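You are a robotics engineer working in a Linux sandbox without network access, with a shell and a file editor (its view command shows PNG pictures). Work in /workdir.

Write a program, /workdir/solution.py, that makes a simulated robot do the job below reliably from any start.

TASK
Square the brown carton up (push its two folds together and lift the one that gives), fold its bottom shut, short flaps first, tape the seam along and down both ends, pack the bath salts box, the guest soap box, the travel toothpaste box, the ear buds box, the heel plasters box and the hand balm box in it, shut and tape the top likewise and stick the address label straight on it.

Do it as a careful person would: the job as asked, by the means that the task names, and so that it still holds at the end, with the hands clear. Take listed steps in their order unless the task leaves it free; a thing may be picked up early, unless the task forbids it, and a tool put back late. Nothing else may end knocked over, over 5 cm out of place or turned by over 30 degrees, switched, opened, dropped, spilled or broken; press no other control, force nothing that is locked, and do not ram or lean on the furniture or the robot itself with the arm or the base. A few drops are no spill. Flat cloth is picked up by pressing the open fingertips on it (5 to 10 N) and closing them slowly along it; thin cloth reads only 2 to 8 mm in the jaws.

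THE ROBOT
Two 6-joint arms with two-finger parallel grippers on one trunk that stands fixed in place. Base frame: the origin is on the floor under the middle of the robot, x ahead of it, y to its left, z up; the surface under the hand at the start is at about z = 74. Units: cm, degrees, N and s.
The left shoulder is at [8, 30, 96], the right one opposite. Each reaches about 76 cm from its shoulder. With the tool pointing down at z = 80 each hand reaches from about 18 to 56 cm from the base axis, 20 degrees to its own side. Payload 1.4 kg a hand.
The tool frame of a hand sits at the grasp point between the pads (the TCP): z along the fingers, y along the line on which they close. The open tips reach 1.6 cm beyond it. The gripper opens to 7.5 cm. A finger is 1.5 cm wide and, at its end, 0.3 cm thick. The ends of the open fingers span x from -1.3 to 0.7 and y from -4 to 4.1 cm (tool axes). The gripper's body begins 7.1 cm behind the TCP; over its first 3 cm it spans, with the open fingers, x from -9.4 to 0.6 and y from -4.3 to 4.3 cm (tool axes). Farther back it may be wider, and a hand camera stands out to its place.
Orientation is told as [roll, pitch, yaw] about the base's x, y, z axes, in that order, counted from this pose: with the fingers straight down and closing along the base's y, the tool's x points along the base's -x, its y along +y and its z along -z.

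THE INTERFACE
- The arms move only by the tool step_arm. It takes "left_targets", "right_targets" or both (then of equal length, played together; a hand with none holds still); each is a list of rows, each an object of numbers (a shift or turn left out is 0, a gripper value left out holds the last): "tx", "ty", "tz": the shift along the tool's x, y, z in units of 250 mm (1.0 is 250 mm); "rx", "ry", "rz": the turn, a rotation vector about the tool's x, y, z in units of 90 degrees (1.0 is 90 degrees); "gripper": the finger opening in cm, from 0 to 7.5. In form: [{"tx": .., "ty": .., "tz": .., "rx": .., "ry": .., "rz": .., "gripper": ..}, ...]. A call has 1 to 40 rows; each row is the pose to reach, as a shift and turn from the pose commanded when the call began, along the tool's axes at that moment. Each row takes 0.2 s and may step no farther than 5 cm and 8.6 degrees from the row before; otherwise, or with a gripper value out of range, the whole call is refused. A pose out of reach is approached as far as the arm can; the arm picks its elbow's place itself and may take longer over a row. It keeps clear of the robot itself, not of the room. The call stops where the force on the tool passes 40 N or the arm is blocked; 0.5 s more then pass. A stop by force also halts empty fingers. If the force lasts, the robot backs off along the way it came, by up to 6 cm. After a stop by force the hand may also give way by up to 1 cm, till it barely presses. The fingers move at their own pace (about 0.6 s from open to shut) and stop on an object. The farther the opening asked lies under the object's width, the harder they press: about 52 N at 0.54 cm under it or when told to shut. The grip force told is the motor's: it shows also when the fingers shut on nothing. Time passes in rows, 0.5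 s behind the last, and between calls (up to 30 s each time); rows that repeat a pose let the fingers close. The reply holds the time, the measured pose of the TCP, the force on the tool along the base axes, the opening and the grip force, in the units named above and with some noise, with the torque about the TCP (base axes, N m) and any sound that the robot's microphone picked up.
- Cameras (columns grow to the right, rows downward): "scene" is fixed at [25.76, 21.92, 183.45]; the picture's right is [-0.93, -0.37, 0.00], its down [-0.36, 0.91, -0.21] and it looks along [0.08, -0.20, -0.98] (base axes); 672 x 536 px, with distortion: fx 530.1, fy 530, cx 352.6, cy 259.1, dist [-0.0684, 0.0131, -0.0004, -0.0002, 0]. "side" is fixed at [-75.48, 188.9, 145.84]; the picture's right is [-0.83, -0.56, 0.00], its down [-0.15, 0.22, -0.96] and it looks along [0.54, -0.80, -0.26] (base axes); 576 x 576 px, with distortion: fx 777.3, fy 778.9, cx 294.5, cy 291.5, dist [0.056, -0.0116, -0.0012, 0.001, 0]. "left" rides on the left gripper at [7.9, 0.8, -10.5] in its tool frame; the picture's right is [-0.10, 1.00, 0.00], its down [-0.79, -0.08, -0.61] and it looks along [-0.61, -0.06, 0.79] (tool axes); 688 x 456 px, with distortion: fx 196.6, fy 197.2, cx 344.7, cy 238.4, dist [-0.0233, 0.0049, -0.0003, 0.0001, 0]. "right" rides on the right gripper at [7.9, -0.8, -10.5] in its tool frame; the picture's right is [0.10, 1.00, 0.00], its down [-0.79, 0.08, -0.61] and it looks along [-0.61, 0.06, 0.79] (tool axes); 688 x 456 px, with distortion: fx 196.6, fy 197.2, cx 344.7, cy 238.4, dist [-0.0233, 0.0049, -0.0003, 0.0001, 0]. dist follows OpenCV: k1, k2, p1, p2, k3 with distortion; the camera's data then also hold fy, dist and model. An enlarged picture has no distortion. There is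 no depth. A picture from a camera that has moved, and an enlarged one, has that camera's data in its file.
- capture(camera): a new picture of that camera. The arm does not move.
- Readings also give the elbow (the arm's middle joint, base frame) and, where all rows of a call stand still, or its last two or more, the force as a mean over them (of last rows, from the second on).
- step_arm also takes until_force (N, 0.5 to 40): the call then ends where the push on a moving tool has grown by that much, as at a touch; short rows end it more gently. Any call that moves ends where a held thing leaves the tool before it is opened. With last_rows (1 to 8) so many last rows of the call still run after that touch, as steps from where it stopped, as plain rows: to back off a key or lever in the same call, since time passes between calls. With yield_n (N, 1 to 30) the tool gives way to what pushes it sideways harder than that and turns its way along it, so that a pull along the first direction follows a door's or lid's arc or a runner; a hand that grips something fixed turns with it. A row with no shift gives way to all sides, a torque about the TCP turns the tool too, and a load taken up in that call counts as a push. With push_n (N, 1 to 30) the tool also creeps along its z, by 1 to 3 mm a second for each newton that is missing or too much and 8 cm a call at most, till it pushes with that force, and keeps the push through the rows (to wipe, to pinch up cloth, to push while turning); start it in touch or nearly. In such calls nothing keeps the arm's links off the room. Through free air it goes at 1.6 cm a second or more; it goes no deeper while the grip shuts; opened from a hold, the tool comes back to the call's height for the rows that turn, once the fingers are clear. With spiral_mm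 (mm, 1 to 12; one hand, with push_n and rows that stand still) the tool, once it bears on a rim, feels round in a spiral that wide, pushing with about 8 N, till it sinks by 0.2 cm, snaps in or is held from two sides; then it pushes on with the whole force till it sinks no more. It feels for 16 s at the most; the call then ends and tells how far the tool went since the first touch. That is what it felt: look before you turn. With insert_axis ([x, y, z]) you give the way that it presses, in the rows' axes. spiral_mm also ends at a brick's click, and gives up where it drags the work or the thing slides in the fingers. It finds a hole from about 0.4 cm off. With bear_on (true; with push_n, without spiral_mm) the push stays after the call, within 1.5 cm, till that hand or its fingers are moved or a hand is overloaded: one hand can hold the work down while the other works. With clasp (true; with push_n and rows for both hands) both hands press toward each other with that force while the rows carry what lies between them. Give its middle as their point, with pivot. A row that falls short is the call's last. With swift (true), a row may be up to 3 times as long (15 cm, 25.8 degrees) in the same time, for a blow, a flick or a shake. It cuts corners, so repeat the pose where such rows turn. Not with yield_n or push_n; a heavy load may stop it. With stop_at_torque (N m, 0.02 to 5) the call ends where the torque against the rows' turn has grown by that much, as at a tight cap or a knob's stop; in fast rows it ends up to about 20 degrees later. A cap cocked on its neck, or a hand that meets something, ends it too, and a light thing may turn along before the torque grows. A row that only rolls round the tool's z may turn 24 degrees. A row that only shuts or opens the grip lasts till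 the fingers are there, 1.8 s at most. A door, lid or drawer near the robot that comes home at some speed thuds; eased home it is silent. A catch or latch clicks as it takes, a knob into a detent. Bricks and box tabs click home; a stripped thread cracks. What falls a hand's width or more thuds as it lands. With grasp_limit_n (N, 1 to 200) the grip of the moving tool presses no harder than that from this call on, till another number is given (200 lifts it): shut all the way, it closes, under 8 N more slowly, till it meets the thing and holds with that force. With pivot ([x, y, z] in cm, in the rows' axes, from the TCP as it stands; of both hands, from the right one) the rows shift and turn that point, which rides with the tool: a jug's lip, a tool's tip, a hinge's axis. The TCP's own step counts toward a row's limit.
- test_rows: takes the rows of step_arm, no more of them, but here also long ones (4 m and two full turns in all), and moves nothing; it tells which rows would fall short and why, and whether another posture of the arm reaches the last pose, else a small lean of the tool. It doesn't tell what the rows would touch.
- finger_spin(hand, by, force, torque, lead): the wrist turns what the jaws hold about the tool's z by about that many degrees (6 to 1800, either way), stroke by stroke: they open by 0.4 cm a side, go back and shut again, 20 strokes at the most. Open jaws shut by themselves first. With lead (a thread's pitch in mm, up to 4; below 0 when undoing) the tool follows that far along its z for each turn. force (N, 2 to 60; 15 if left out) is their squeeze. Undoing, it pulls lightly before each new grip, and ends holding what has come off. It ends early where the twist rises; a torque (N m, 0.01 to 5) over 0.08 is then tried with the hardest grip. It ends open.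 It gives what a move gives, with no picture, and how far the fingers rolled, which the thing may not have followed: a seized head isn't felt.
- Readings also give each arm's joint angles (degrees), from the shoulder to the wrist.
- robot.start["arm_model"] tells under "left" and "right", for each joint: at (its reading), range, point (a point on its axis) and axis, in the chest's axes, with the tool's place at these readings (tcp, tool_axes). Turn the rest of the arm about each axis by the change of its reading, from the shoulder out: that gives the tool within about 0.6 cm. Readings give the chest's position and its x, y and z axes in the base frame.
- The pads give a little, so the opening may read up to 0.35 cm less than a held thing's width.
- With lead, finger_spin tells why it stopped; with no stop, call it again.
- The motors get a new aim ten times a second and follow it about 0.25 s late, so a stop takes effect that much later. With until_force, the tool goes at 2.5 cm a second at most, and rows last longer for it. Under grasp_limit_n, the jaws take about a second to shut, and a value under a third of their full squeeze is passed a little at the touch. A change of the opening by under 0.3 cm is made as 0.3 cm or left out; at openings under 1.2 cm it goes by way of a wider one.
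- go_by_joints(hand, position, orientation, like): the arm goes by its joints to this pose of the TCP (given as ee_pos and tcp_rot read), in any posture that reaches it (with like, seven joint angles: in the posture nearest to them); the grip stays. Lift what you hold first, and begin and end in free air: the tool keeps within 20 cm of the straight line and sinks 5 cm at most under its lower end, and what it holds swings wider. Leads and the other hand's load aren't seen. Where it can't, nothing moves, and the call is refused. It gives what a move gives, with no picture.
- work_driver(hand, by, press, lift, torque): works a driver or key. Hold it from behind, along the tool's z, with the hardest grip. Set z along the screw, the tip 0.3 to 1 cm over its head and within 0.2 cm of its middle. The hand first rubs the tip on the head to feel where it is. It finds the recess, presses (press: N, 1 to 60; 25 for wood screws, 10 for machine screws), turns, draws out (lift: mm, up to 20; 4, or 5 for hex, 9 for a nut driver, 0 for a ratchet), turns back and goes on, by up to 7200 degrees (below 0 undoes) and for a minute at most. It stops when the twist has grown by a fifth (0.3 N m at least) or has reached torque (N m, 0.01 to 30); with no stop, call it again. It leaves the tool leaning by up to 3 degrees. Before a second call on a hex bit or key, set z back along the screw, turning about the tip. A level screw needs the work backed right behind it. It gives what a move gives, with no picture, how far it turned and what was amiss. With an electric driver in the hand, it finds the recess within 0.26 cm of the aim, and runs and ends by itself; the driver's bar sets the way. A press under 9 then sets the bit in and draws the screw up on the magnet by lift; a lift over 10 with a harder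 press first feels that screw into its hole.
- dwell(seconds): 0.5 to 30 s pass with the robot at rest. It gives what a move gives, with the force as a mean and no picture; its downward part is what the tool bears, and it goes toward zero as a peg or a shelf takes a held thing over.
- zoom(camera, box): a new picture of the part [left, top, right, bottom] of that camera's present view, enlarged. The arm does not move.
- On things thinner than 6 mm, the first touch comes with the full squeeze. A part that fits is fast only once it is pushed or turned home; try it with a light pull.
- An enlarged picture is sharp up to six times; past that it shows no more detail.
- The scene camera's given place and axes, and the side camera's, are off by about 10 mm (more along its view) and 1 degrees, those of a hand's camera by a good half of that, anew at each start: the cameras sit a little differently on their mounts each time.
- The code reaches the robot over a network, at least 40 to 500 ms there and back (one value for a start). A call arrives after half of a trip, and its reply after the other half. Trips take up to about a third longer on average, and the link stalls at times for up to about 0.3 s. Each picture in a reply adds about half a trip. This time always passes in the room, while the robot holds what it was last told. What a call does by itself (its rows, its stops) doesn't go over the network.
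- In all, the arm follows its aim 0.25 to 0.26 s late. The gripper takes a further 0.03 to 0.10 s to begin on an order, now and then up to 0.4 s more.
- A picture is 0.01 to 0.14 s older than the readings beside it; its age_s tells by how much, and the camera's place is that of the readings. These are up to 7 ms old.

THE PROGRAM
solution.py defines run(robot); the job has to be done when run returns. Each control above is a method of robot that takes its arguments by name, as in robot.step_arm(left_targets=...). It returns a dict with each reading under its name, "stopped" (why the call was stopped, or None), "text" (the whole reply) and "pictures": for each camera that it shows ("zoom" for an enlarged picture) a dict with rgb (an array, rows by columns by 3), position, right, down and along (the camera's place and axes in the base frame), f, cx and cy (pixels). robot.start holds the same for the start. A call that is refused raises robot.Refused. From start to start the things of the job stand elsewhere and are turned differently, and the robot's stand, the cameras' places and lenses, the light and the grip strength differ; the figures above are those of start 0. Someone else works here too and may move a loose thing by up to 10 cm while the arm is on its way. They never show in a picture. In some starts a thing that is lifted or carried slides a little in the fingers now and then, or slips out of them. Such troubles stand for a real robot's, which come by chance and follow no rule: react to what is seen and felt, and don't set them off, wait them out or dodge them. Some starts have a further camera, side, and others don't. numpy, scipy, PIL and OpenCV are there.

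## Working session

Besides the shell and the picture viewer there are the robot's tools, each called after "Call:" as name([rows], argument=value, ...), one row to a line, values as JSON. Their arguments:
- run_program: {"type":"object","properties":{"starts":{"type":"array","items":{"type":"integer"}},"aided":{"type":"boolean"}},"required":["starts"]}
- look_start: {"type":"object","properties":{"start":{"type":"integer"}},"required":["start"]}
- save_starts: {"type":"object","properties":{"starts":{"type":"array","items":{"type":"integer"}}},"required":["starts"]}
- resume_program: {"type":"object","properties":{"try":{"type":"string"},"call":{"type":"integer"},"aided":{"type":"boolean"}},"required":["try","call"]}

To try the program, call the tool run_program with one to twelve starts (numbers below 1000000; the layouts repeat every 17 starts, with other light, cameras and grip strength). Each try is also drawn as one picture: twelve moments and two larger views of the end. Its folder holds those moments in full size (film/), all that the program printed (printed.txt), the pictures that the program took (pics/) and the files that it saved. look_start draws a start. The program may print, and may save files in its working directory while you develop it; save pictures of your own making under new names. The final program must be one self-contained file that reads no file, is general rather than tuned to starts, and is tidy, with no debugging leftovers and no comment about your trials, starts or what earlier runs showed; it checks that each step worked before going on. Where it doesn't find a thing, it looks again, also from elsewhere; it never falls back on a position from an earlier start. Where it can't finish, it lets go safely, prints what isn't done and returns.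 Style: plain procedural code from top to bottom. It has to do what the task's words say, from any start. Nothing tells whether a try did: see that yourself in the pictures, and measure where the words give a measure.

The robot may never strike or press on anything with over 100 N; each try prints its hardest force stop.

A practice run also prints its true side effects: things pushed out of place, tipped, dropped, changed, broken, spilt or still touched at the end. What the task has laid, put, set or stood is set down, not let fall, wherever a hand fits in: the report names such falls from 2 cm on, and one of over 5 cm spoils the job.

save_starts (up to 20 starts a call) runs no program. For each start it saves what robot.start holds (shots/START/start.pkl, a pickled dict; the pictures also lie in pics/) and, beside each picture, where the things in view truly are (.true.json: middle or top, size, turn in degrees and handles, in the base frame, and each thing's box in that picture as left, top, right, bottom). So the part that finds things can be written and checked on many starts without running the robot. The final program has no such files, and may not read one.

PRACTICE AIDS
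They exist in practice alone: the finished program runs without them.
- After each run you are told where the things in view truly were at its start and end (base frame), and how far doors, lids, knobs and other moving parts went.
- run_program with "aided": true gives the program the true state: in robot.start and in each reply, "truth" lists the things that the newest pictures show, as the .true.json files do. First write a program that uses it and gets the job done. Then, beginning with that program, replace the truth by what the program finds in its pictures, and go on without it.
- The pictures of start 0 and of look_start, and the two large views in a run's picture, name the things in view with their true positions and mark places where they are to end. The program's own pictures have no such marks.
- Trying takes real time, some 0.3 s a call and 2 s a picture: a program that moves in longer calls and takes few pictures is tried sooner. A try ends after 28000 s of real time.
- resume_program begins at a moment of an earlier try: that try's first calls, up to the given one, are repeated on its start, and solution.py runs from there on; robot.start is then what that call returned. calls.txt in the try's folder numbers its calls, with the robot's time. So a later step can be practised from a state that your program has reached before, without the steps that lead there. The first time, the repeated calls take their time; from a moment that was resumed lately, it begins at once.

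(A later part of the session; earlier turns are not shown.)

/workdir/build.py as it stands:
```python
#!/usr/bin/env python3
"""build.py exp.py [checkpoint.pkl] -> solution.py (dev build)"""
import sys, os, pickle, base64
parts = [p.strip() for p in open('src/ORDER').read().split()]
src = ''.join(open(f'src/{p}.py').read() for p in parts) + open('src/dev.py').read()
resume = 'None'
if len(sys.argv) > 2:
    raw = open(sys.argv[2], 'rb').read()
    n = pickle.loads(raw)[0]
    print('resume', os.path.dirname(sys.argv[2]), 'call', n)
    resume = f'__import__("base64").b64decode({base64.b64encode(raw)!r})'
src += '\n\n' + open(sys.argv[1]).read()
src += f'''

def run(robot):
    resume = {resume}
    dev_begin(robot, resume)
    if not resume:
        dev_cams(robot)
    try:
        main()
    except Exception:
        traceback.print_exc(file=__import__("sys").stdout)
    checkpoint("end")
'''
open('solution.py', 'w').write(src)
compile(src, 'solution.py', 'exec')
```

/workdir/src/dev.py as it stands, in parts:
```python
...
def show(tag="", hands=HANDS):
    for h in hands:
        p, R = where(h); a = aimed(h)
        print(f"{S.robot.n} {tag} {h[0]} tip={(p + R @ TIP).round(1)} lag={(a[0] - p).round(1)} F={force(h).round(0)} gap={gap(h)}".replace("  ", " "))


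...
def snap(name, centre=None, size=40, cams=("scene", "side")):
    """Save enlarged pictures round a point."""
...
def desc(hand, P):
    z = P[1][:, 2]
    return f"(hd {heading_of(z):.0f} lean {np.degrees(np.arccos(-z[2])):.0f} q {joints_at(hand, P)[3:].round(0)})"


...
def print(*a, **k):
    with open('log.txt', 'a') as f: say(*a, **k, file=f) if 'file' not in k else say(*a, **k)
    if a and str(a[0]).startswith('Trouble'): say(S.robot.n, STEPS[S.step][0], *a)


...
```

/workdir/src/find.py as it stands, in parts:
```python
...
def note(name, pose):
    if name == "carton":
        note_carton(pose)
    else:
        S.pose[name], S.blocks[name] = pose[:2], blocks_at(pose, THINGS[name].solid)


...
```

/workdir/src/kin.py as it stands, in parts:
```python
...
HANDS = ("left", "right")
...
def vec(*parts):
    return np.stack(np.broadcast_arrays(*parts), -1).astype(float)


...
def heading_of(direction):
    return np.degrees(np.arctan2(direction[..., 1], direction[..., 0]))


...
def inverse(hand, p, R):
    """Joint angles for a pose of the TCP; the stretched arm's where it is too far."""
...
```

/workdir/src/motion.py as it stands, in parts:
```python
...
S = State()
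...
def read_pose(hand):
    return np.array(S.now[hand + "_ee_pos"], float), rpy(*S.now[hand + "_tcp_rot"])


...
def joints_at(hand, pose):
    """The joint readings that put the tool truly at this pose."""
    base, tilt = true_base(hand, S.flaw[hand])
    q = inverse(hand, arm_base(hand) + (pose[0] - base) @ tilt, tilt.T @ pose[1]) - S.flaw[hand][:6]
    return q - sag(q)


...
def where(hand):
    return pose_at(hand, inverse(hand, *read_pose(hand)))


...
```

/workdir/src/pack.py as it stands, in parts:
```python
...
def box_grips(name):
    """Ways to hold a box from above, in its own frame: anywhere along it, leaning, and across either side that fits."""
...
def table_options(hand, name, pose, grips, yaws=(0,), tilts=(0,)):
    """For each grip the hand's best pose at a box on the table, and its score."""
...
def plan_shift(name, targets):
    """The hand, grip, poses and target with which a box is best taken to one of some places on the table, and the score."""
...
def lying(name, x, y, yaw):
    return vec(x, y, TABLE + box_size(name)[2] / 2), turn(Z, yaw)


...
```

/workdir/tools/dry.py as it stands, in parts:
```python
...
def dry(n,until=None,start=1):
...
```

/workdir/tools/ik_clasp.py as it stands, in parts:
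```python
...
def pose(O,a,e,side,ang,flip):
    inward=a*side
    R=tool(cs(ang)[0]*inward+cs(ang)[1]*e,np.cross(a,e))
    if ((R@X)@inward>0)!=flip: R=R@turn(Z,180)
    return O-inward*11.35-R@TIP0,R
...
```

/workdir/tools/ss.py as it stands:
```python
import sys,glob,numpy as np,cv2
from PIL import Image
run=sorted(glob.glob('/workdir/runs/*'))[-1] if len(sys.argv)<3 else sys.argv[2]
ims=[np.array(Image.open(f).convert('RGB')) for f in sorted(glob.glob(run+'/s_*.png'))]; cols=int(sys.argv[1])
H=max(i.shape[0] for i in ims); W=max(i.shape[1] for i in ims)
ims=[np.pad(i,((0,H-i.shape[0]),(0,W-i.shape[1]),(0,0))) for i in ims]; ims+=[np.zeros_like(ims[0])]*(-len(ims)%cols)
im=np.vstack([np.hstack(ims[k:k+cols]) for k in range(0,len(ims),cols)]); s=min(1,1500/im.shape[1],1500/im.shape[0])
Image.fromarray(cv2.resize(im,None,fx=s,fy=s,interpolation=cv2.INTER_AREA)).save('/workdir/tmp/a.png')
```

Call:
resume_program(try="runs/099_start0", call=332, aided=true)

```text
start 0: the program ran to its end; ended at 787 s after 7 calls; force stops 0; side effects: parcel back bottom is still touched; parcel front bottom is still touched; parcel gun is still touched; picture: runs/102_start0/film.png
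truly, at the start (base frame, cm): brown carton middle [39.8, 4.5, 74.2], turned -59.0 degrees; bath salts box middle [43.3, 26.3, 76.0], turned -60.0 degrees; brown carton inside top [36.0, 2.2, 81.8], turned -59.0 degrees; guest soap box middle [31.6, 27.5, 75.5], turned -6.0 degrees; travel toothpaste box middle [60.0, 16.1, 75.4], turned -26.0 degrees; ear buds box middle [63.2, 4.4, 75.9], turned 141.0 degrees; heel plasters box middle [38.9, 44.4, 75.2], turned 6.0 degrees; hand balm box middle [27.3, -25.2, 76.0], turned 65.0 degrees; address label middle [63.1, 33.4, 81.5], turned -91.0 degrees; brown carton left bottom flap middle [30.7, 3.1, 74.8], turned to 0.0 degrees (shut 90.0, open 0.0); brown carton front bottom flap middle [32.2, -0.1, 74.2], turned to 0.0 degrees (shut 90.0, open 0.0); brown carton left wall middle [38.0, 7.5, 74.8], turned to 2.0 degrees (shut 90.0, open 0.0); brown carton back bottom flap middle [40.0, -12.9, 75.1], turned to 0.0 degrees (shut 90.0, open 0.0); brown carton left top flap middle [45.3, 11.9, 74.8], turned to 0.0 degrees (shut 90.0, open 0.0); brown carton back wall middle [47.6, -8.3, 75.1], turned to 178.0 degrees (shut 90.0, open 0.0); brown carton front top flap middle [47.4, 9.1, 74.2], turned to 0.0 degrees (shut 90.0, open 0.0)
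truly, at the end (base frame, cm): brown carton middle [46.0, -14.3, 86.6], turned -26.0 degrees; bath salts box middle [51.5, 26.0, 76.0], turned -30.0 degrees; brown carton inside top [49.4, -7.4, 91.1], turned -26.0 degrees; guest soap box middle [31.6, 27.5, 75.5], turned -6.0 degrees; travel toothpaste box middle [55.5, 47.9, 75.4], turned 20.0 degrees; ear buds box middle [63.2, 20.2, 75.9], turned 170.0 degrees; heel plasters box middle [38.9, 44.4, 75.2], turned 6.0 degrees; hand balm box middle [27.3, -25.2, 76.0], turned 65.0 degrees; address label middle [63.1, 33.4, 81.5], turned -91.0 degrees; brown carton left bottom flap middle [43.0, -4.4, 91.3], turned to 90.4 degrees (shut 90.0, open 0.0); brown carton front bottom flap middle [47.7, -10.9, 91.7], turned to 90.3 degrees (shut 90.0, open 0.0); brown carton left wall middle [39.7, -2.6, 86.6], turned to 87.4 degrees (shut 90.0, open 0.0); brown carton back bottom flap middle [51.7, -4.3, 91.7], turned to 90.4 degrees (shut 90.0, open 0.0); red tape gun middle [61.9, -15.2, 104.2], turned -51.0 degrees; brown carton back wall middle [53.4, -0.8, 86.6], turned to 92.6 degrees (shut 90.0, open 0.0); brown carton right bottom flap middle [56.3, -10.7, 91.2], turned to 92.3 degrees (shut 90.0, open 0.0)
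truly, parts that move: brown carton left bottom flap turns from 90 (shut) to 0 (open) degrees: 0 at the start, 0 to 90.4 on the way, 90.4 at the end; brown carton front bottom flap turns from 90 (shut) to 0 (open) degrees: 0 at the start, 0 to 90.3 on the way, 90.3 at the end; brown carton left wall turns from 90 (shut) to 0 (open) degrees: 2 at the start, 2 to 87.4 on the way, 87.4 at the end; brown carton back bottom flap turns from 90 (shut) to 0 (open) degrees: 0 at the start, 0 to 90.4 on the way, 90.4 at the end; brown carton left top flap turns from 90 (shut) to 0 (open) degrees: 0 at the start, 0 to 0.9 on the way, 0.9 at the end; brown carton back wall turns from 90 (shut) to 0 (open) degrees: 178 at the start, 92.6 to 178 on the way, 92.6 at the end; brown carton front top flap turns from 90 (shut) to 0 (open) degrees: 0 at the start, 0 to 1.8 on the way, 1.8 at the end; brown carton right bottom flap turns from 90 (shut) to 0 (open) degrees: 92.3 at the start, 92.3 to 92.3 on the way, 92.3 at the end
```

```bash
cd /workdir && cut -c1-700 runs/102_start0/log.txt; python3 tools/ss.py 1
```

```text
 roller [-12.    2.1  -3.5] b=12 C [46.0, -14.3, 86.6] -26.0 [12.1 -2.  -1.8]  th=87.4 bb=90 fb=90 lb=90 rb=92 [46.0, -14.3, 86.6] -26.0 90 {'name': 'red tape gun', 'centre': [61.9, -15.2, 104.2], 'size': [30.7, 12.5, 5.8], 'yaw': -51.0, 'tilt': 86, 'foot_top_z': [87.7, 120.7], 'handles': [[59.1, -12.5, 112.9]]} [ 61.65 -15.06 104.4 ] 2.18 51.7
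317 in hand fit 80.2
317 INHAND gun prior [-0.3  0.1  0.2] seen [-0.2  0.1  0.2] turned 1.7
seen roller [-12.4   2.2  -3.6] b=13 C [46.0, -14.3, 86.6] -26.0
== checkpoint end at call 317 t=785.1
```

View /workdir/tmp/a.png

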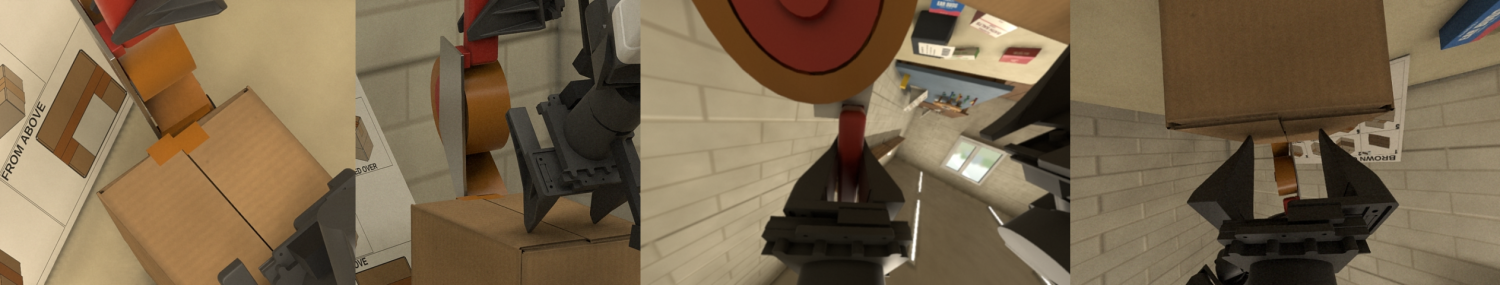

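```bash
cd /workdir && cat src/pack.py; awk '/DONE lay the tape/{f=1} f' runs/099_start1/log.txt | cut -c1-200 | head -30; echo ======2;  awk '/DONE lay the tape/{f=1} f' runs/099_start2/log.txt | cut -c1-200 | head -42
```

```text
# ---------------------------------------------------------------- moving and packing the boxes

# Each box's slot, in the order of packing: x, y, the height of what lies under it, and its turn.
# Tall boxes stay near the middle, clear of the short flaps as these swing in.
SLOTS = {"heel plasters box": (7.0, 3.5, 0.0, 0), "travel toothpaste box": (-4.8, -3.1, 0.0, 0), "guest soap box": (6.5, -2.3, 0.0, 0),
         "bath salts box": (-1.1, 3.5, 0.0, 0), "hand balm box": (-0.7, -4.3, 2.8, 0), "ear buds box": (-0.5, 2.9, 4.0, 90)}
FLOOR, RELEASE_HEIGHT, BOX_SQUEEZE = -4.5, 1.2, 14


def box_size(name):
    return np.array(BOX_SIZES[name])


def box_block(name, pose):
    return block(pose[0], box_size(name) / 2, pose[1])


def box_balls(name):
    """Balls along a box's edges, in its own frame."""
    half = box_size(name) / 2 - 0.3
    steps = vec(*grid(np.linspace(-1, 1, 7), (-1, 0, 1), (-1, 1)))
    return np.array([(*(step * half), 0.3) for step in steps if (abs(step) == 1).sum() > 1])


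def box_grips(name):
    """Ways to hold a box from above, in its own frame: anywhere along it, leaning, and across either side that fits."""
    length, width, height = box_size(name)
    place, lean, yaw = grid(np.linspace(-1, 1, 7), range(-72, 73, 6), range(0, 360, 180 if length > 6 else 90))
    R = aim(yaw, lean)
    tip = toward(yaw) * (place * (np.where(yaw % 180, width, length) / 2 - 1.5))[:, None] + (height / 2 - 1.4) * Z
    return tip - R @ TIP, R


def grip_width(name, grip):
    return abs(grip[1][..., 1]) @ box_size(name)


def swayed(pose, grips, yaws, tilts):
    """The box's poses when it is turned a little about the grip, as the jaws will set it straight, and what that costs."""
    yaw, tilt = grid(yaws, tilts)
    across = axes_of(np.cross(grips[1][:, :, 1], Z), grips[1][:, :, 1], Z)[:, None]
    R = across @ turn(Z, yaw) @ turn(X, tilt) @ transposed(across)
    pivot = point_of(grips, TIP)[:, None] * (1, 1, 0)
    return compose(pose, (pivot - apply(R, pivot), R)), abs(yaw) / 45 + abs(tilt) / 25


def best_of_each(poses, scores):
    chosen = np.arange(len(scores)), scores.argmax(1)
    return pick(poses, chosen), scores[chosen]


def table_options(hand, name, pose, grips, yaws=(0,), tilts=(0,)):
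    """For each grip the hand's best pose at a box on the table, and its score."""
    boxes, cost = swayed(pose, grips, yaws, tilts)
    poses = compose(boxes, (grips[0][:, None], grips[1][:, None]))
    local = hand_balls(7.5)
    margins = np.minimum.reduce([margin(hand, poses, local, room(name)[1:]), slack(hand, shifted(poses, 4 * Z)) / 6 + 0.5])
    fine = margins > -1
    balls = moved(local, pick(poses, fine))
    margins[fine] = np.minimum.reduce([margins[fine], 0.8 + clearance(balls, [TABLE_TOP]), 1.0 + 2 * clearance(balls, [box_block(name, pose)])])
    # Where the jaws meet the box askew, both have to land well short of its ends.
    seen = compose(invert(pose), poses)
    skew = np.minimum(abs(seen[1][..., :2, 1]).min(-1), 0.7)
    lengthwise = abs(np.cross(grips[1][:, :, 1], Z))
    to_end = (lengthwise * (box_size(name) / 2 - abs(point_of(grips, TIP)))).sum(-1)[:, None]
    short = 1.4 + grip_width(name, grips)[:, None] / 2 * skew / np.sqrt(1 - skew ** 2) - to_end
    return best_of_each(poses, np.minimum(margins, 1.5) - cost - 4 * np.maximum(short, 0))


def deck():
    """The open carton's frame for packing: at its floor, x to the robot's right."""
    along = -seam_direction()
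    return S.pose["carton"][0] + FLOOR * Z, axes_of(along, np.cross(Z, along), Z)


def slot_pose(name, above=0.0):
    x, y, z, yaw = SLOTS[name]
    return compose(deck(), (vec(x, y, z + above + box_size(name)[2] / 2), turn(Z, yaw)))


def shaft(*without):
    """The room's blocks, with the open carton's walls and flaps made thick outward."""
    rim = HIGH + FLAP - FLOOR
    walls = [block(side * (inner + 1.2) + rim / 2 * Z, (LONG + WIDE - inner + 1) * (1 - abs(side) - Z) + 1.2 * abs(side) + rim / 2 * Z)
             for axis, inner in ((X, LONG - WALL), (Y, WIDE - WALL)) for side in (axis, -axis)]
    return room(*CARTON_PARTS, *without) + blocks_at(deck(), walls)


def slot_options(name, grips):
    """For each grip the right hand's best pose to let go of a box in its slot, and its score."""
    boxes, cost = swayed(slot_pose(name, RELEASE_HEIGHT), grips, (0,), range(-24, 25, 3))
    poses = compose(boxes, (grips[0][:, None], grips[1][:, None]))
    margins = np.minimum(margin("right", poses, hand_balls(grip_width(name, grips).max() + 0.7), shaft(name)),
                         slack("right", shifted(poses, 5 * Z)) / 6 + 0.5)
    return best_of_each(poses, np.minimum(margins, 1.5) - 0.2 * cost - 0.03 * norm(grips[0][:, None, :2]))


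def take_box(hand, name, pose, grip):
    fingers(**{hand: 7.5})
    go(hand, shifted(pose, 4 * Z))
    pose = compose(seen_from(hand, name), pose)
    move(**{hand: [shifted(pose, 3 * Z), pose]}, step=1.0, hold=1)
    fingers(7, **{hand: 0}, grasp_limit_n=BOX_SQUEEZE)
    dbg('gap', gap(hand), grip_width(name, grip))
    require(abs(gap(hand) - grip_width(name, grip)) < 0.6, f"the fingers missed the {name}")
    take_up(hand, name, grip, box_balls(name))
    S.taken_at = pose
    lift(4 * Z, hand, step=1.0)


def plan_shift(name, targets):
    """The hand, grip, poses and target with which a box is best taken to one of some places on the table, and the score."""
    grips, plans = box_grips(name), []
    for hand in HANDS:
        takes, scores = table_options(hand, name, S.pose[name], grips, (0, -12, 12, -24, 24, -36, 36), (0, -10, 10, -20, 20, -30, 30))
        best = np.argsort(0.1 * norm(grips[0][:, :2]) - scores)[:100]
        for (target, worth), half_turn in itertools.product(targets if scores.max() > -1.5 else (), (0, 180)):
            target = target[0], target[1] @ turn(Z, half_turn)
            sets, also = table_options(hand, name, target, pick(grips, best))
            total = scores[best] + worth + 0.3 * also + 3 * np.minimum(also, 0.5) - 0.1 * norm(grips[0][best, :2])
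            k = total.argmax()
            plans.append((total[k], hand, pick(grips, best[k]), pick(takes, best[k]), pick(sets, k), target))
            dbg(plans.append(plans.pop() + (scores[best[k]], also[k], worth)))
    require(plans, f"no hand reaches the {name}")
    return max(plans, key=lambda plan: plan[0])


def set_box_down(hand, pose, target):
    go(hand, shifted(pose, 3 * Z))
    move(**{hand: [with_tip(pose, -1.5 * Z)]}, step=0.8, hold=1)
    let_go(hand, target, 7.5)
    lift(4 * Z, hand)
    stand_by(hand)


def shift_box(name, targets):
    _, hand, grip, taking, setting, target, *info = plan_shift(name, targets)
    dbg('shift', name, hand, np.array(info), desc(hand, taking), desc(hand, setting), target[0])
    take_box(hand, name, taking, grip)
    set_box_down(hand, setting, target)
    relocate(name)


def lying(name, x, y, yaw):
    return vec(x, y, TABLE + box_size(name)[2] / 2), turn(Z, yaw)


def plan_packing(name, pose, grips, releases, scores):
    """The grip and the poses with which the right hand best takes a box from a pose to its slot, and what that loses."""
    plans = []
    for half_turn in (0, 180):
        takes, also = table_options("right", name, (pose[0], pose[1] @ turn(Z, half_turn)), grips)
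        total = 3 * (scores - scores.max()) + np.minimum(also - 1.0, 0) + 1.0
        k = total.argmax()
        plans.append((total[k], pick(grips, k), pick(takes, k), pick(releases, k)))
    return max(plans, key=lambda plan: plan[0])


def slot_choices(name):
    grips = box_grips(name)
    releases, scores = slot_options(name, grips)
    best = np.argsort(-scores)[:30]
    return pick(grips, best), pick(releases, best), scores[best]


def staging_places(name, choices):
    places = [lying(name, *place) for place in zip(*grid((40, 44, 48), (3, 7, 11), range(0, 180, 20)))]
    places = [place for place in places if clearance(moved(box_balls(name), place), room(name)[1:]) > 1.5]
    return [(place, plan_packing(name, place, *choices)[0]) for place in places]


def put_in_slot(name, release):
    """Lower the box that the right hand holds into its slot, also if it has slid in the fingers."""
    rim, planned = S.pose["carton"][0][2] + HIGH + FLAP, S.grip["right"]
    way_in = way_out("right", release, riding("right"), shaft(), Z, lambda pose: pose[0][2] > rim + 8)
    go("right", way_in[-1])
    look_in_hand("right")
    grip = S.grip["right"]
    if norm(grip[0] - planned[0]) > 0.7 or angle_between(grip[1], planned[1]) > 7:
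        releases, scores = slot_options(name, (grip[0][None], grip[1][None]))
        dbg('slid', grip[0] - planned[0], angle_between(grip[1], planned[1]), scores[0])
        require(scores[0] > -0.5, f"the {name} has slid in the fingers")
        release = pick(releases, 0)
        way_in = way_out("right", release, riding("right"), shaft(), Z, lambda pose: pose[0][2] > rim + 8)
    move(right=way_in[::-1], step=1.0, swing=4.0, hold=1)
    dbg(contents(name), 'hand off', where('right')[0] - release[0])
    opening = gap("right") + 0.8
    let_go("right", slot_pose(name), opening)
    S.packed.add(name)
    dbg(contents(name))
    move(right=way_out("right", release, hand_balls(opening), shaft(name), Z, lambda pose: pose[0][2] > rim + 3)[1:], step=1.5)


def pack_box(name):
    if name not in S.packed:
        relocate(name)
        choices = slot_choices(name)
        if plan_packing(name, S.pose[name], *choices)[0] < 0.5:
            shift_box(name, staging_places(name, choices))
        score, grip, taking, release = plan_packing(name, S.pose[name], *choices)
        dbg('pack', name, score, choices[2][0], grip[0], desc('right', taking), desc('right', release))
        take_box("right", name, taking, grip)
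        put_in_slot(name, release)
        stand_by("right")
    track()
    dbg(contents())
    dbg(record('packed', name))


def work_area():
    """Blocks over the places that the carton, the gun and the hands will need."""
    area = [block((49, -8, TABLE), (17, 19, 6)), block((48, -9, TABLE), (26, 8, 6), turn(Z, -29)),
            block(PACKING_SPOT[0], (15, 12, 6), turn(Z, PACKING_SPOT[1])), block((44, 7, TABLE), (10, 10, 6))]
    start, end = flat_place(S.pose["carton"]), squaring_place()
    for t in (0, 0.5, 1) if S.shear < 55 else ():
        place, heading = start[0] + t * (end[0] - start[0]), start[1] + t * wrap(end[1] - start[1])
        area += [block(place + 7.5 * toward(heading), half, turn(Z, heading)) for half in ((19.5, 13.2, 6), (24.5, 8, 6))]
    return area


def stays_in_reach(name, pose):
    """Whether a hand can take a box from this pose once the carton stands open for packing."""
    def best():
        return max(table_options(hand, name, pose, box_grips(name), (0, -24, 24), (0, -20, 20))[1].max() for hand in HANDS)

    return supposing(standing(*PACKING_SPOT[0][:2], PACKING_SPOT[1], "top"), best, {(face, "bottom"): 90.0 for face in SHORT_FACES + LONG_FACES}) > 0


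def free_places(name):
    """Poses for a box beside the work, where the table is seen to be bare, and what each is worth."""
    view, found = shoot("scene")[0], []
    for x, y in zip(*grid(range(20, 70, 4), range(-60, 61, 4))):
        hand = "left" if y > 0 else "right"
        pose = lying(name, x, y, heading_of(vec(x, y, 0) - arm_base(hand)))
        balls = moved(box_balls(name), pose)
        bare = colour_votes([view], vec(*np.meshgrid(x + np.arange(-4, 5), y + np.arange(-4, 5)), TABLE), "table")[..., 0].mean()
        free = min(clearance(balls, room(name)[1:]) - 2, clearance(balls, work_area()))
        if free > 0.5 and bare > 0.7 and x > S.near_edge + 2:
            found.append((pose, min(free, 3) / 3 - norm(pose[0] - S.pose[name][0]) / 50 - abs(norm(pose[0] - arm_base(hand)) - 48) / 30))
    return sorted(found, key=lambda one: -one[1])


def clear_away(name):
    """Move a box aside if it lies in the way of the work, or would get out of reach behind it."""
    if clearance(moved(box_balls(name), S.pose[name]), work_area()) < 0 or not stays_in_reach(name, S.pose[name]):
        relocate(name)
        places = free_places(name)
        sides = [[place for place in places if place[0][0][1] * side > 0][:6] for side in SIDE.values()]
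        shift_box(name, [place for place in sides[0] + sides[1] if stays_in_reach(name, place[0])])
DONE lay the tape gun ready cpu 1 == checkpoint 02 at call 82 t=218.3
85 SEEN heel  -0.1,-0.1,0 moved 0.2
86 shift heel plasters box left [1.5 1.5 0.6] (hd -130 lean 6 q [ 49.   4. -48.]) (hd -177 lean 6 q [46. -1. -0.]) [40.  32.  75.2]
89 seen from left 77.8 [ 0.2 -0.1 -0.5] 0.4
91 gap 4.9 5.0
100 SEEN heel  -0.1,-0.1,-0 moved 0.2
103 SEEN hand  -0.0,-0.2,-1 moved 0.3
104 shift hand balm box right [1.5 1.5 0.3] (hd 56 lean 48 q [  8. -42. -50.]) (hd -6 lean 48 q [-13.  -1.   1.]) [ 64. -36.  76.]
108 seen from right 77.8 [0.1 0.2 0. ] 0.7
110 gap 4.8 4.8
118 SEEN hand  -0.0,-0.3,0 moved 0.8
121 SEEN ear b 0.0,-0.2,0 moved 0.1
122 shift ear buds box right [ 1.5  1.5 -0.5] (hd 21 lean 48 q [15.  1.  4.]) (hd -7 lean 48 q [-32.  -1.   1.]) [ 52.  -36.   75.9]
126 seen from right 79.6 [1.  0.3 0.4] 0.7
126 TROUBLE Trouble('a place is out of reach') @ clear_table:2527 > clear_away:2440 > shift_box:2330 > take_box:2293 > move:303 > require:191  th=2.0  [48.7, 7.1, 74.2] -86.0 0
Trouble: a place is out of reach
133 TRACK true [49.2 -0.4 74.6] hd -86 up [-0. -1. -0.] th 2  | prior (0.1,-0.3,0.0) hd -0.1 sh 0  | seen (-0.1,-0.1,0.2) hd -0.1 sh 1  0.86
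140 SEEN guest -0.0,-0.2,1 moved 9.7
144 SEEN ear b -0.0,-0.2,0 moved 0.0
145 shift ear buds box right [ 1.5  1.5 -0.5] (hd 21 lean 48 q [15.  1.  4.]) (hd -7 lean 48 q [-32.  -1.   1.]) [ 52.  -36.   75.9]
149 seen from right 79.6 [1.  0.4 0.4] 0.0
149 TROUBLE Trouble('a place is out of reach') @ clear_table:2527 > clear_away:2440 > shift_box:2330 > take_box:2293 > move:303 > require:191  th=2.0  [48.7, 7.1, 74.2] -86.0 0
Trouble: a place is out of reach
156 TRACK true [49.2 -0.4 74.6] hd -86 up [-0. -1.  0.] th 2  | prior (-0.1,-0.1,0.2) hd -0.1 sh 1  | seen (-0.1,-0.1,0.2) hd -0.1 sh 1  0.85
161 SEEN ear b -0.0,-0.2,0 moved 0.0
162 shift ear buds box right [ 1.5  1.5 -0.5] (hd 21 lean 48 q [15.  1.  4.]) (hd -7 lean 48 q [-32.  -1.   1.]) [ 52.  -36.   75.9]
166 seen from right 79.6 [1.  0.5 0.5] 0.2
166 TROUBLE Trouble('a place is out of reach') @ clear_table:2527 > clear_away:2440 > shift_box:2330 > take_box:2293 > move:303 > require:191  th=2.0  [48.7, 7.1, 74.2] -86.0 0
Trouble: a place is out of reach
173 TRACK true [49.2 -0.4 74.6] hd -86 up [-0. -1.  0.] th 2  | prior (-0.1,-0.1,0.2) hd -0.1 sh 1  | seen (-0.1,-0.2,0.2) hd -0.1 sh 1  0.85
======2
DONE lay the tape gun ready cpu 1 == checkpoint 02 at call 82 t=221.9
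85 SEEN hand  -0.2,-0.2,1 moved 0.2
86 shift hand balm box right [ 1.5  1.5 -0. ] (hd 72 lean 24 q [ 37. -25. -88.]) (hd -25 lean 24 q [ 1. -1.  1.]) [ 36. -44.  76.]
90 seen from right 0.0 [-3.  11.5  4. ] 18.0
95 SEEN hand  0.1,-0.1,-0 moved 9.6
95 TROUBLE Trouble('the hand balm box has moved') @ clear_table:2527 > clear_away:2440 > shift_box:2330 > take_box:2292 > seen_from:1305 > stayed:1290 > require:191  th=2.0  [49.2, -9.2, 74.2] -91.0 0
Trouble: the hand balm box has moved
102 TRACK true [ 49.1 -16.7  74.6] hd -91 up [ 0. -1. -0.] th 2  | prior (-0.1,-0.2,0.0) hd -0.1 sh 0  | seen (-0.3,-0.1,0.2) hd -0.3 sh 2  0.89
107 SEEN heel  -0.1,-0.3,0 moved 0.1
108 shift heel plasters box left [0.8 1.5 0.5] (hd 62 lean 6 q [66. -6. 93.]) (hd -167 lean 6 q [71. -0. -0.]) [48.  40.  75.2]
112 seen from left 81.8 [ 0.1  0.2 -0.3] 0.4
114 gap 5.5 5.0
122 SEEN heel  -0.1,-0.0,1 moved 1.1
125 SEEN guest -0.1,-0.1,-0 moved 0.1
126 shift guest soap box left [1.5 1.5 0.3] (hd -65 lean 24 q [11. 15. 37.]) (hd -7 lean 24 q [19. -0. -0.]) [52.  24.  75.5]
130 seen from left 78.7 [ 0.2 -0.3 -0. ] 0.1
132 gap 5.2 5.2
142 SEEN guest -0.0,-0.1,1 moved 1.0
145 SEEN trave 0.0,-0.3,0 moved 0.1
146 shift travel toothpaste box left [-0.1  1.3 -0.1] (hd -51 lean 49 q [23. 21. 32.]) (hd 2 lean 48 q [-11.  -0.  -0.]) [64.  32.  75.4]
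150 seen from left 84.4 [-0.  -0.1 -0. ] 0.1
152 gap 0.0 3.4
152 TROUBLE Trouble('the fingers missed the travel toothpaste box') @ clear_table:2527 > clear_away:2440 > shift_box:2330 > take_box:2296 > require:191  th=2.0  [49.2, -9.2, 74.2] -91.0 0
Trouble: the fingers missed the travel toothpaste box
160 TRACK true [ 49.1 -16.7  74.6] hd -91 up [ 0. -1. -0.] th 2  | prior (-0.3,-0.1,0.2) hd -0.3 sh 2  | seen (-0.2,-0.2,0.2) hd -0.2 sh 1  0.96
165 SEEN trave 0.0,-0.3,0 moved 0.0
166 shift travel toothpaste box left [-0.1  1.3 -0.1] (hd -51 lean 49 q [23. 21. 32.]) (hd 2 lean 48 q [-11.  -0.  -0.]) [64.  32.  75.4]
170 seen from left 84.4 [ 0.  -0.1 -0. ] 0.1
172 gap 0.0 3.4
172 TROUBLE Trouble('the fingers missed the travel toothpaste box') @ clear_table:2527 > clear_away:2440 > shift_box:2330 > take_box:2296 > require:191  th=2.0  [49.2, -9.2, 74.2] -91.0 0
Trouble: the fingers missed the travel toothpaste box
180 TRACK true [ 49.1 -16.7  74.6] hd -91 up [ 0. -1. -0.] th 2  | prior (-0.2,-0.2,0.2) hd -0.2 sh 1  | seen (-0.2,-0.1,0.2) hd -0.2 sh 1  0.97
185 SEEN trave -0.0,-0.3,0 moved 0.0
186 shift travel toothpaste box left [-0.1  1.3 -0.1] (hd -51 lean 49 q [23. 21. 32.]) (hd 2 lean 48 q [-11.  -0.  -0.]) [64.  32.  75.4]
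190 seen from left 84.4 [ 0.  -0.2  0. ] 0.0
192 gap 0.0 3.4
192 TROUBLE Trouble('the fingers missed the travel toothpaste box') @ clear_table:2527 > clear_away:2440 > shift_box:2330 > take_box:2296 > require:191  th=2.0  [49.2, -9.2, 74.2] -91.0 0
Trouble: the fingers missed the travel toothpaste box
200 TRACK true [ 49.1 -16.7  74.6] hd -91 up [ 0. -1. -0.] th 2  | prior (-0.2,-0.1,0.2) hd -0.2 sh 1  | seen (-0.2,-0.1,0.2) hd -0.2 sh 1  0.95
== checkpoint end at call 201 t=440.6
```

```bash
cd /workdir && sed -n 1,40p src/kin.py | grep -n "JOINT\|WRIST"; cat > exp/g2.py <<'EOF'
def main():
    S.now = S.robot.start
    name = 'travel toothpaste box'
    note(name, lying(name, 67.2, 0, -96))
    print(where('left'), S.now['left_joint angles'], inverse('left', *read_pose('left')), S.flaw['left'])
    show()
    snap('0', vec(67, 3, 76), 22, ('scene', 'side', 'left'))
    print(S.robot.truth.get(name))
EOF
python3 build.py exp/g2.py runs/099_start2/ck_02.pkl; sed -n '148,153p' runs/099_start2/calls.txt
```

```text
21:WRIST_TO_TCP = np.array([4.4, 0.0, 16.635])
22:JOINT_LOW = np.array([-140.0, -88.0, 22.0, -88.0, -88.0, -118.0])
23:JOINT_HIGH = np.array([140.0, 118.0, 175.0, 88.0, 88.0, 118.0])
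24:JOINT_STIFFNESS = np.array([80.0, 80.0, 80.0, 11.0, 11.0, 11.0])
25:JOINT_LAG = np.array([0.24, 0.55, 0.55, 0.5, 0.45, 0.4])
resume runs/099_start2 call 82
148 344.3 s step_arm
149 347.1 s step_arm
150 347.3 s zoom
151 349.3 s step_arm
152 355.8 s step_arm
153 357.4 s dwell
```

Call:
resume_program(try="runs/099_start2", call=151, aided=true)

```text
start 2: the program ran to its end; ended at 350 s after 3 calls; force stops 0; side effects: parcel label is still touched; picture: runs/103_start2/film.png
truly, at the start (base frame, cm): brown carton middle [49.2, -9.2, 74.2], turned -91.0 degrees; bath salts box middle [39.9, 29.5, 76.0], turned -13.0 degrees; brown carton inside top [44.8, -9.1, 81.8], turned -91.0 degrees; guest soap box middle [36.9, 13.5, 75.5], turned 115.0 degrees; travel toothpaste box middle [67.2, 0.0, 75.4], turned -96.0 degrees; ear buds box middle [66.8, -37.4, 75.9], turned 73.0 degrees; heel plasters box middle [55.6, 15.0, 75.2], turned -94.0 degrees; hand balm box middle [42.9, -38.8, 76.0], turned 71.0 degrees; address label middle [64.7, 18.4, 81.5], turned -80.0 degrees; brown carton back bottom flap middle [40.1, -24.0, 75.1], turned to 0.0 degrees (shut 90.0, open 0.0); brown carton right bottom flap middle [40.5, -27.6, 74.4], turned to -0.0 degrees (shut 90.0, open 0.0); brown carton front bottom flap middle [40.3, -9.1, 74.2], turned to 0.0 degrees (shut 90.0, open 0.0); brown carton left bottom flap middle [40.8, -5.6, 74.8], turned to 0.0 degrees (shut 90.0, open 0.0); brown carton back wall middle [49.0, -24.2, 75.1], turned to 178.0 degrees (shut 90.0, open 0.0); brown carton left wall middle [49.3, -5.7, 74.8], turned to 2.0 degrees (shut 90.0, open 0.0); brown carton back top flap middle [57.9, -24.3, 75.1], turned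 to 0.0 degrees (shut 90.0, open 0.0)
truly, at the end (base frame, cm): brown carton middle [49.2, -9.2, 74.2], turned -91.0 degrees; bath salts box middle [39.9, 29.5, 76.0], turned -13.0 degrees; brown carton inside top [44.8, -9.1, 81.8], turned -91.0 degrees; guest soap box middle [51.0, 24.2, 75.5], turned 172.0 degrees; travel toothpaste box middle [67.2, 0.0, 75.4], turned -96.0 degrees; ear buds box middle [66.8, -37.4, 75.9], turned 73.0 degrees; heel plasters box middle [47.1, 39.6, 75.2], turned 21.0 degrees; hand balm box middle [33.0, -38.8, 76.0], turned 66.0 degrees; address label middle [64.7, 18.4, 81.6], turned -80.0 degrees; brown carton left top flap middle [57.8, -5.8, 74.8], turned to 0.0 degrees (shut 90.0, open 0.0); brown carton front top flap middle [58.1, -9.3, 74.2], turned to 0.0 degrees (shut 90.0, open 0.0); label feeder middle [67.2, 18.8, 77.7], turned -80.0 degrees; brown carton left wall middle [49.3, -5.7, 74.8], turned to 2.0 degrees (shut 90.0, open 0.0); packing leaflet middle [83.1, -14.5, 87.3], turned -93.0 degrees; brown carton right bottom flap middle [40.5, -27.6, 74.4], turned to -0.0 degrees (shut 90.0, open 0.0); brown carton back bottom flap middle [40.1, -24.0, 75.1], turned to 0.0 degrees (shut 90.0, open 0.0)
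truly, parts that move: brown carton back bottom flap turns from 90 (shut) to 0 (open) degrees: 0 at the start, 0 to 0 on the way, 0 at the end; brown carton right bottom flap turns from 90 (shut) to 0 (open) degrees: -0 at the start, -0 to -0 on the way, -0 at the end; brown carton front bottom flap turns from 90 (shut) to 0 (open) degrees: 0 at the start, 0 to 0 on the way, 0 at the end; brown carton left bottom flap turns from 90 (shut) to 0 (open) degrees: 0 at the start, 0 to 0 on the way, 0 at the end; brown carton back wall turns from 90 (shut) to 0 (open) degrees: 178 at the start, 178 to 178 on the way, 178 at the end; brown carton left wall turns from 90 (shut) to 0 (open) degrees: 2 at the start, 2 to 2 on the way, 2 at the end; brown carton back top flap turns from 90 (shut) to 0 (open) degrees: 0 at the start, 0 to 0 on the way, 0 at the end; brown carton left top flap turns from 90 (shut) to 0 (open) degrees: 0 at the start, 0 to 0 on the way, 0 at the end
```

```bash
cd /workdir && cut -c1-700 runs/103_start2/log.txt; python3 tools/ss.py 1
```

```text
(array([67.03,  0.97, 80.21]), array([[-0.22,  0.83,  0.51],
       [ 0.65,  0.51, -0.56],
       [-0.73,  0.21, -0.65]])) [22.6, 78.3, 0.0, 29.4, 26.3, 71.1, -32.3] [-22.63  78.29  29.47  26.31  18.96  32.36] [ 0.    0.08 -0.14 -1.01  0.25  0.43 -0.63 -0.23 -0.01 -0.04  0.32  0.43  0.11 -0.09 -0.24  0.01 -0.01  0.  ]
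82 l tip=[67.9 -0.1 79.3] lag=[-52.  57.  19.8] F=[-10.  4. 12.] gap=7.47
82 r tip=[ 36.7 -34.7 97.7] lag=[ 0.2 -0.1 0. ] F=[ 0. 1. -0.] gap=7.47
{'name': 'travel toothpaste box', 'centre': [67.2, 0.0, 75.4], 'size': [11.5, 3.4, 2.8], 'yaw': -96.0, 'tilt': 0, 'foot_top_z': [74.0, 76.8]}
== checkpoint end at call 85 t=349.3
```

View /workdir/tmp/a.png

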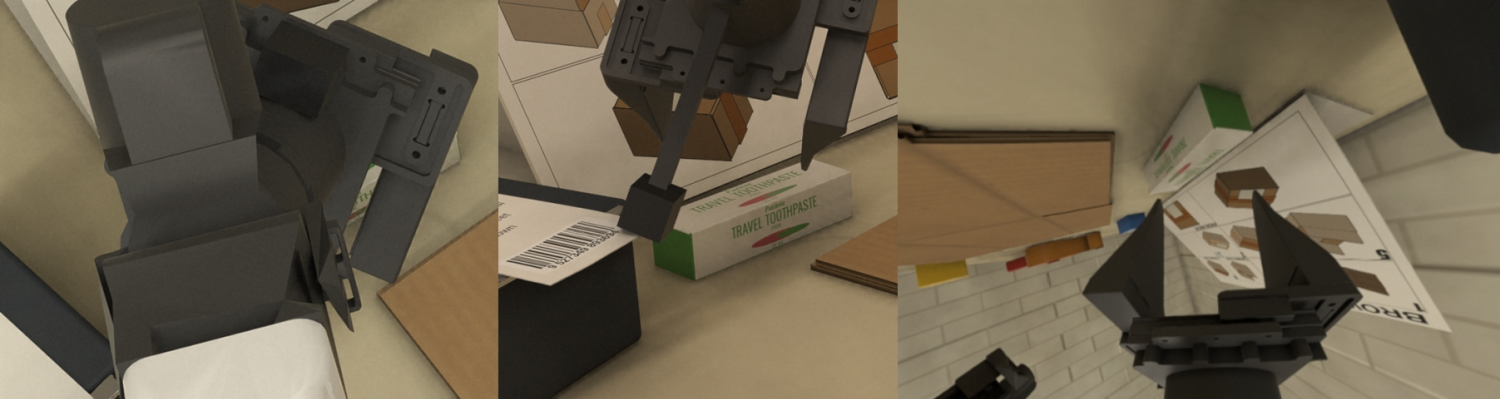

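```bash
cd /workdir && export OMP_NUM_THREADS=1 OPENBLAS_NUM_THREADS=1 && cat tmp/t1.py | head -30; cat > tmp/f1.py <<'EOF'
exec(open('/workdir/tools/dry.py').read().rsplit("if __name__",1)[0])
_shift=shift_box
def shift_box(name,targets):
    p=S.pose[name]
    _, hand, grip, taking, setting, target, *info = plan_shift(name, targets)
    q=joints_at(hand,taking)
    if info[0]<1.3 or q[2]<45:
        g=box_grips(name)
        print('SHIFT',name[:6],p[0][:2].round(0),int(heading_of(p[1][:,0])),hand,np.round(info,1),'q3',int(q[2]),desc(hand,taking),'both',[round(table_options(h,name,p,g,(0,-12,12,-24,24,-36,36),(0,-10,10,-20,20,-30,30))[1].max(),1) for h in HANDS])
    _shift(name,targets)
for n in sys.argv[1].split(','):
    print('=== layout',n); dry(int(n),3)
EOF
(python3 tmp/f1.py 0,1,2,3,4,5,6,7,8 > tmp/f1a.txt 2>&1 & python3 tmp/f1.py 9,10,11,12,13,14,15,16 > tmp/f1b.txt 2>&1; wait); cat tmp/f1a.txt tmp/f1b.txt | grep -E "SHIFT|===|FAIL"
```

```text
exec(open('/workdir/tools/sv.py').read())
def get(n):
    if os.path.exists(f'runs/078_start{n}'): sc,H,T=load_run(f'runs/078_start{n}')
    else:
        L=load(f'runs/077_start{n}/survey.pkl'); sc=[make_view('scene',L['scene'])]; H=hand_views(L); T=L['truth']
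    S.flaw,P=pickle.load(open(f'tmp/cal_{n}.pkl','rb'))
    for k,p in P.items(): note(k,p)
    return sc,H,T
if __name__=='__main__':
  ims=[]
  for n in range(17):
    sc,H,T=get(n); v=sc[0]
    P=vec(*np.meshgrid(np.arange(115,0,-0.4),np.arange(90,-90,-0.4),indexing='ij'),74)
    px,_=project(v.lens,view_pose(v),P)
    im=np.clip(cv2.remap(v.rgb,px.astype(np.float32),None,cv2.INTER_LINEAR),0,255).astype(np.uint8)
    for y in range(-80,81,20): cv2.line(im,(int((90-y)/0.4),0),(int((90-y)/0.4),8),(255,0,0),1)
    for x in range(20,101,20): cv2.line(im,(0,int((115-x)/0.4)),(8,int((115-x)/0.4)),(255,0,0),1)
    cv2.putText(im,str(n),(15,25),0,0.7,(255,0,0),2)
    ims.append(im)
  sheet(ims,4)
=== layout 0
SHIFT ear bu [63.  4.] 141 left [1.5 1.1 0.1] q3 41 (hd -38 lean 36 q [31. 11. 12.]) both [1.5, 0.4]
=== layout 1
SHIFT ear bu [70. -3.] 20 right [ 1.5  0.5 -0.3] q3 34 (hd 21 lean 48 q [16.  1.  4.]) both [0.3, 1.5]
=== layout 2
SHIFT heel p [56. 15.] 85 left [0.8 1.5 0.5] q3 44 (hd 62 lean 6 q [66. -6. 93.]) both [0.8, 0.8]
SHIFT travel [67. -0.] 83 left [-0.1  1.5 -0.2] q3 29 (hd -51 lean 49 q [24. 21. 33.]) both [-0.1, 0.3]
=== layout 3
SHIFT travel [63.  9.] 85 left [1.  1.5 0.1] q3 49 (hd -70 lean 48 q [28. 39. 42.]) both [1.0, 0.4]
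SHIFT ear bu [ 66. -11.] 135 right [0.8 1.5 0.1] q3 35 (hd -19 lean 37 q [40. 22. 43.]) both [0.3, 1.2]
=== layout 4
SHIFT travel [64. 16.] 110 left [1.  1.5 0.1] q3 38 (hd -45 lean 30 q [42. 15. 28.]) both [1.0, -3.9]
=== layout 5
SHIFT travel [70.  3.] 87 left [-0.2  1.2 -0.2] q3 34 (hd -50 lean 55 q [14. 28. 32.]) both [-0.2, -1.6]
=== layout 6
SHIFT ear bu [ 71. -20.] 28 right [ 1.5  1.5 -0. ] q3 40 (hd 29 lean 48 q [ 17. -18. -14.]) both [-6.3, 1.5]
=== layout 7
SHIFT ear bu [ 63. -14.] 100 right [ 1.   1.5 -0.3] q3 39 (hd 77 lean 42 q [ 47. -41. -63.]) both [0.1, 1.0]
=== layout 8
SHIFT heel p [ 69. -13.] 6 right [ 1.5  0.6 -1.1] q3 39 (hd 7 lean 36 q [28.  6.  9.]) both [-6.2, 1.5]
=== layout 9
SHIFT guest  [65.  4.] 51 right [ 1.5  1.5 -1. ] q3 30 (hd 52 lean 48 q [ 23. -20. -17.]) both [0.1, 1.5]
=== layout 10
=== layout 11
=== layout 12
SHIFT ear bu [67. -0.] 106 left [ 0.3  1.5 -0.4] q3 35 (hd -41 lean 49 q [21. 14. 26.]) both [0.3, -0.5]
=== layout 13
SHIFT travel [65.  3.] 89 left [ 0.7  1.2 -0.1] q3 37 (hd -67 lean 54 q [22. 37. 35.]) both [0.7, 0.6]
SHIFT ear bu [ 66. -14.] -32 right [ 1.5  1.5 -0.1] q3 33 (hd -33 lean 48 q [36. 37. 41.]) both [-0.9, 1.5]
=== layout 14
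SHIFT travel [71.  7.] 100 left [ 0.1  1.2 -0.2] q3 28 (hd -49 lean 55 q [17. 26. 35.]) both [0.4, -2.3]
SHIFT ear bu [ 68. -11.] 97 right [0.2 1.5 0.1] q3 33 (hd 60 lean 41 q [ 38. -29. -69.]) both [-0.9, 0.4]
=== layout 15
SHIFT ear bu [67. -3.] 80 right [ 1.2  1.1 -0.2] q3 39 (hd 68 lean 54 q [ 22. -41. -40.]) both [-0.7, 1.2]
=== layout 16
```

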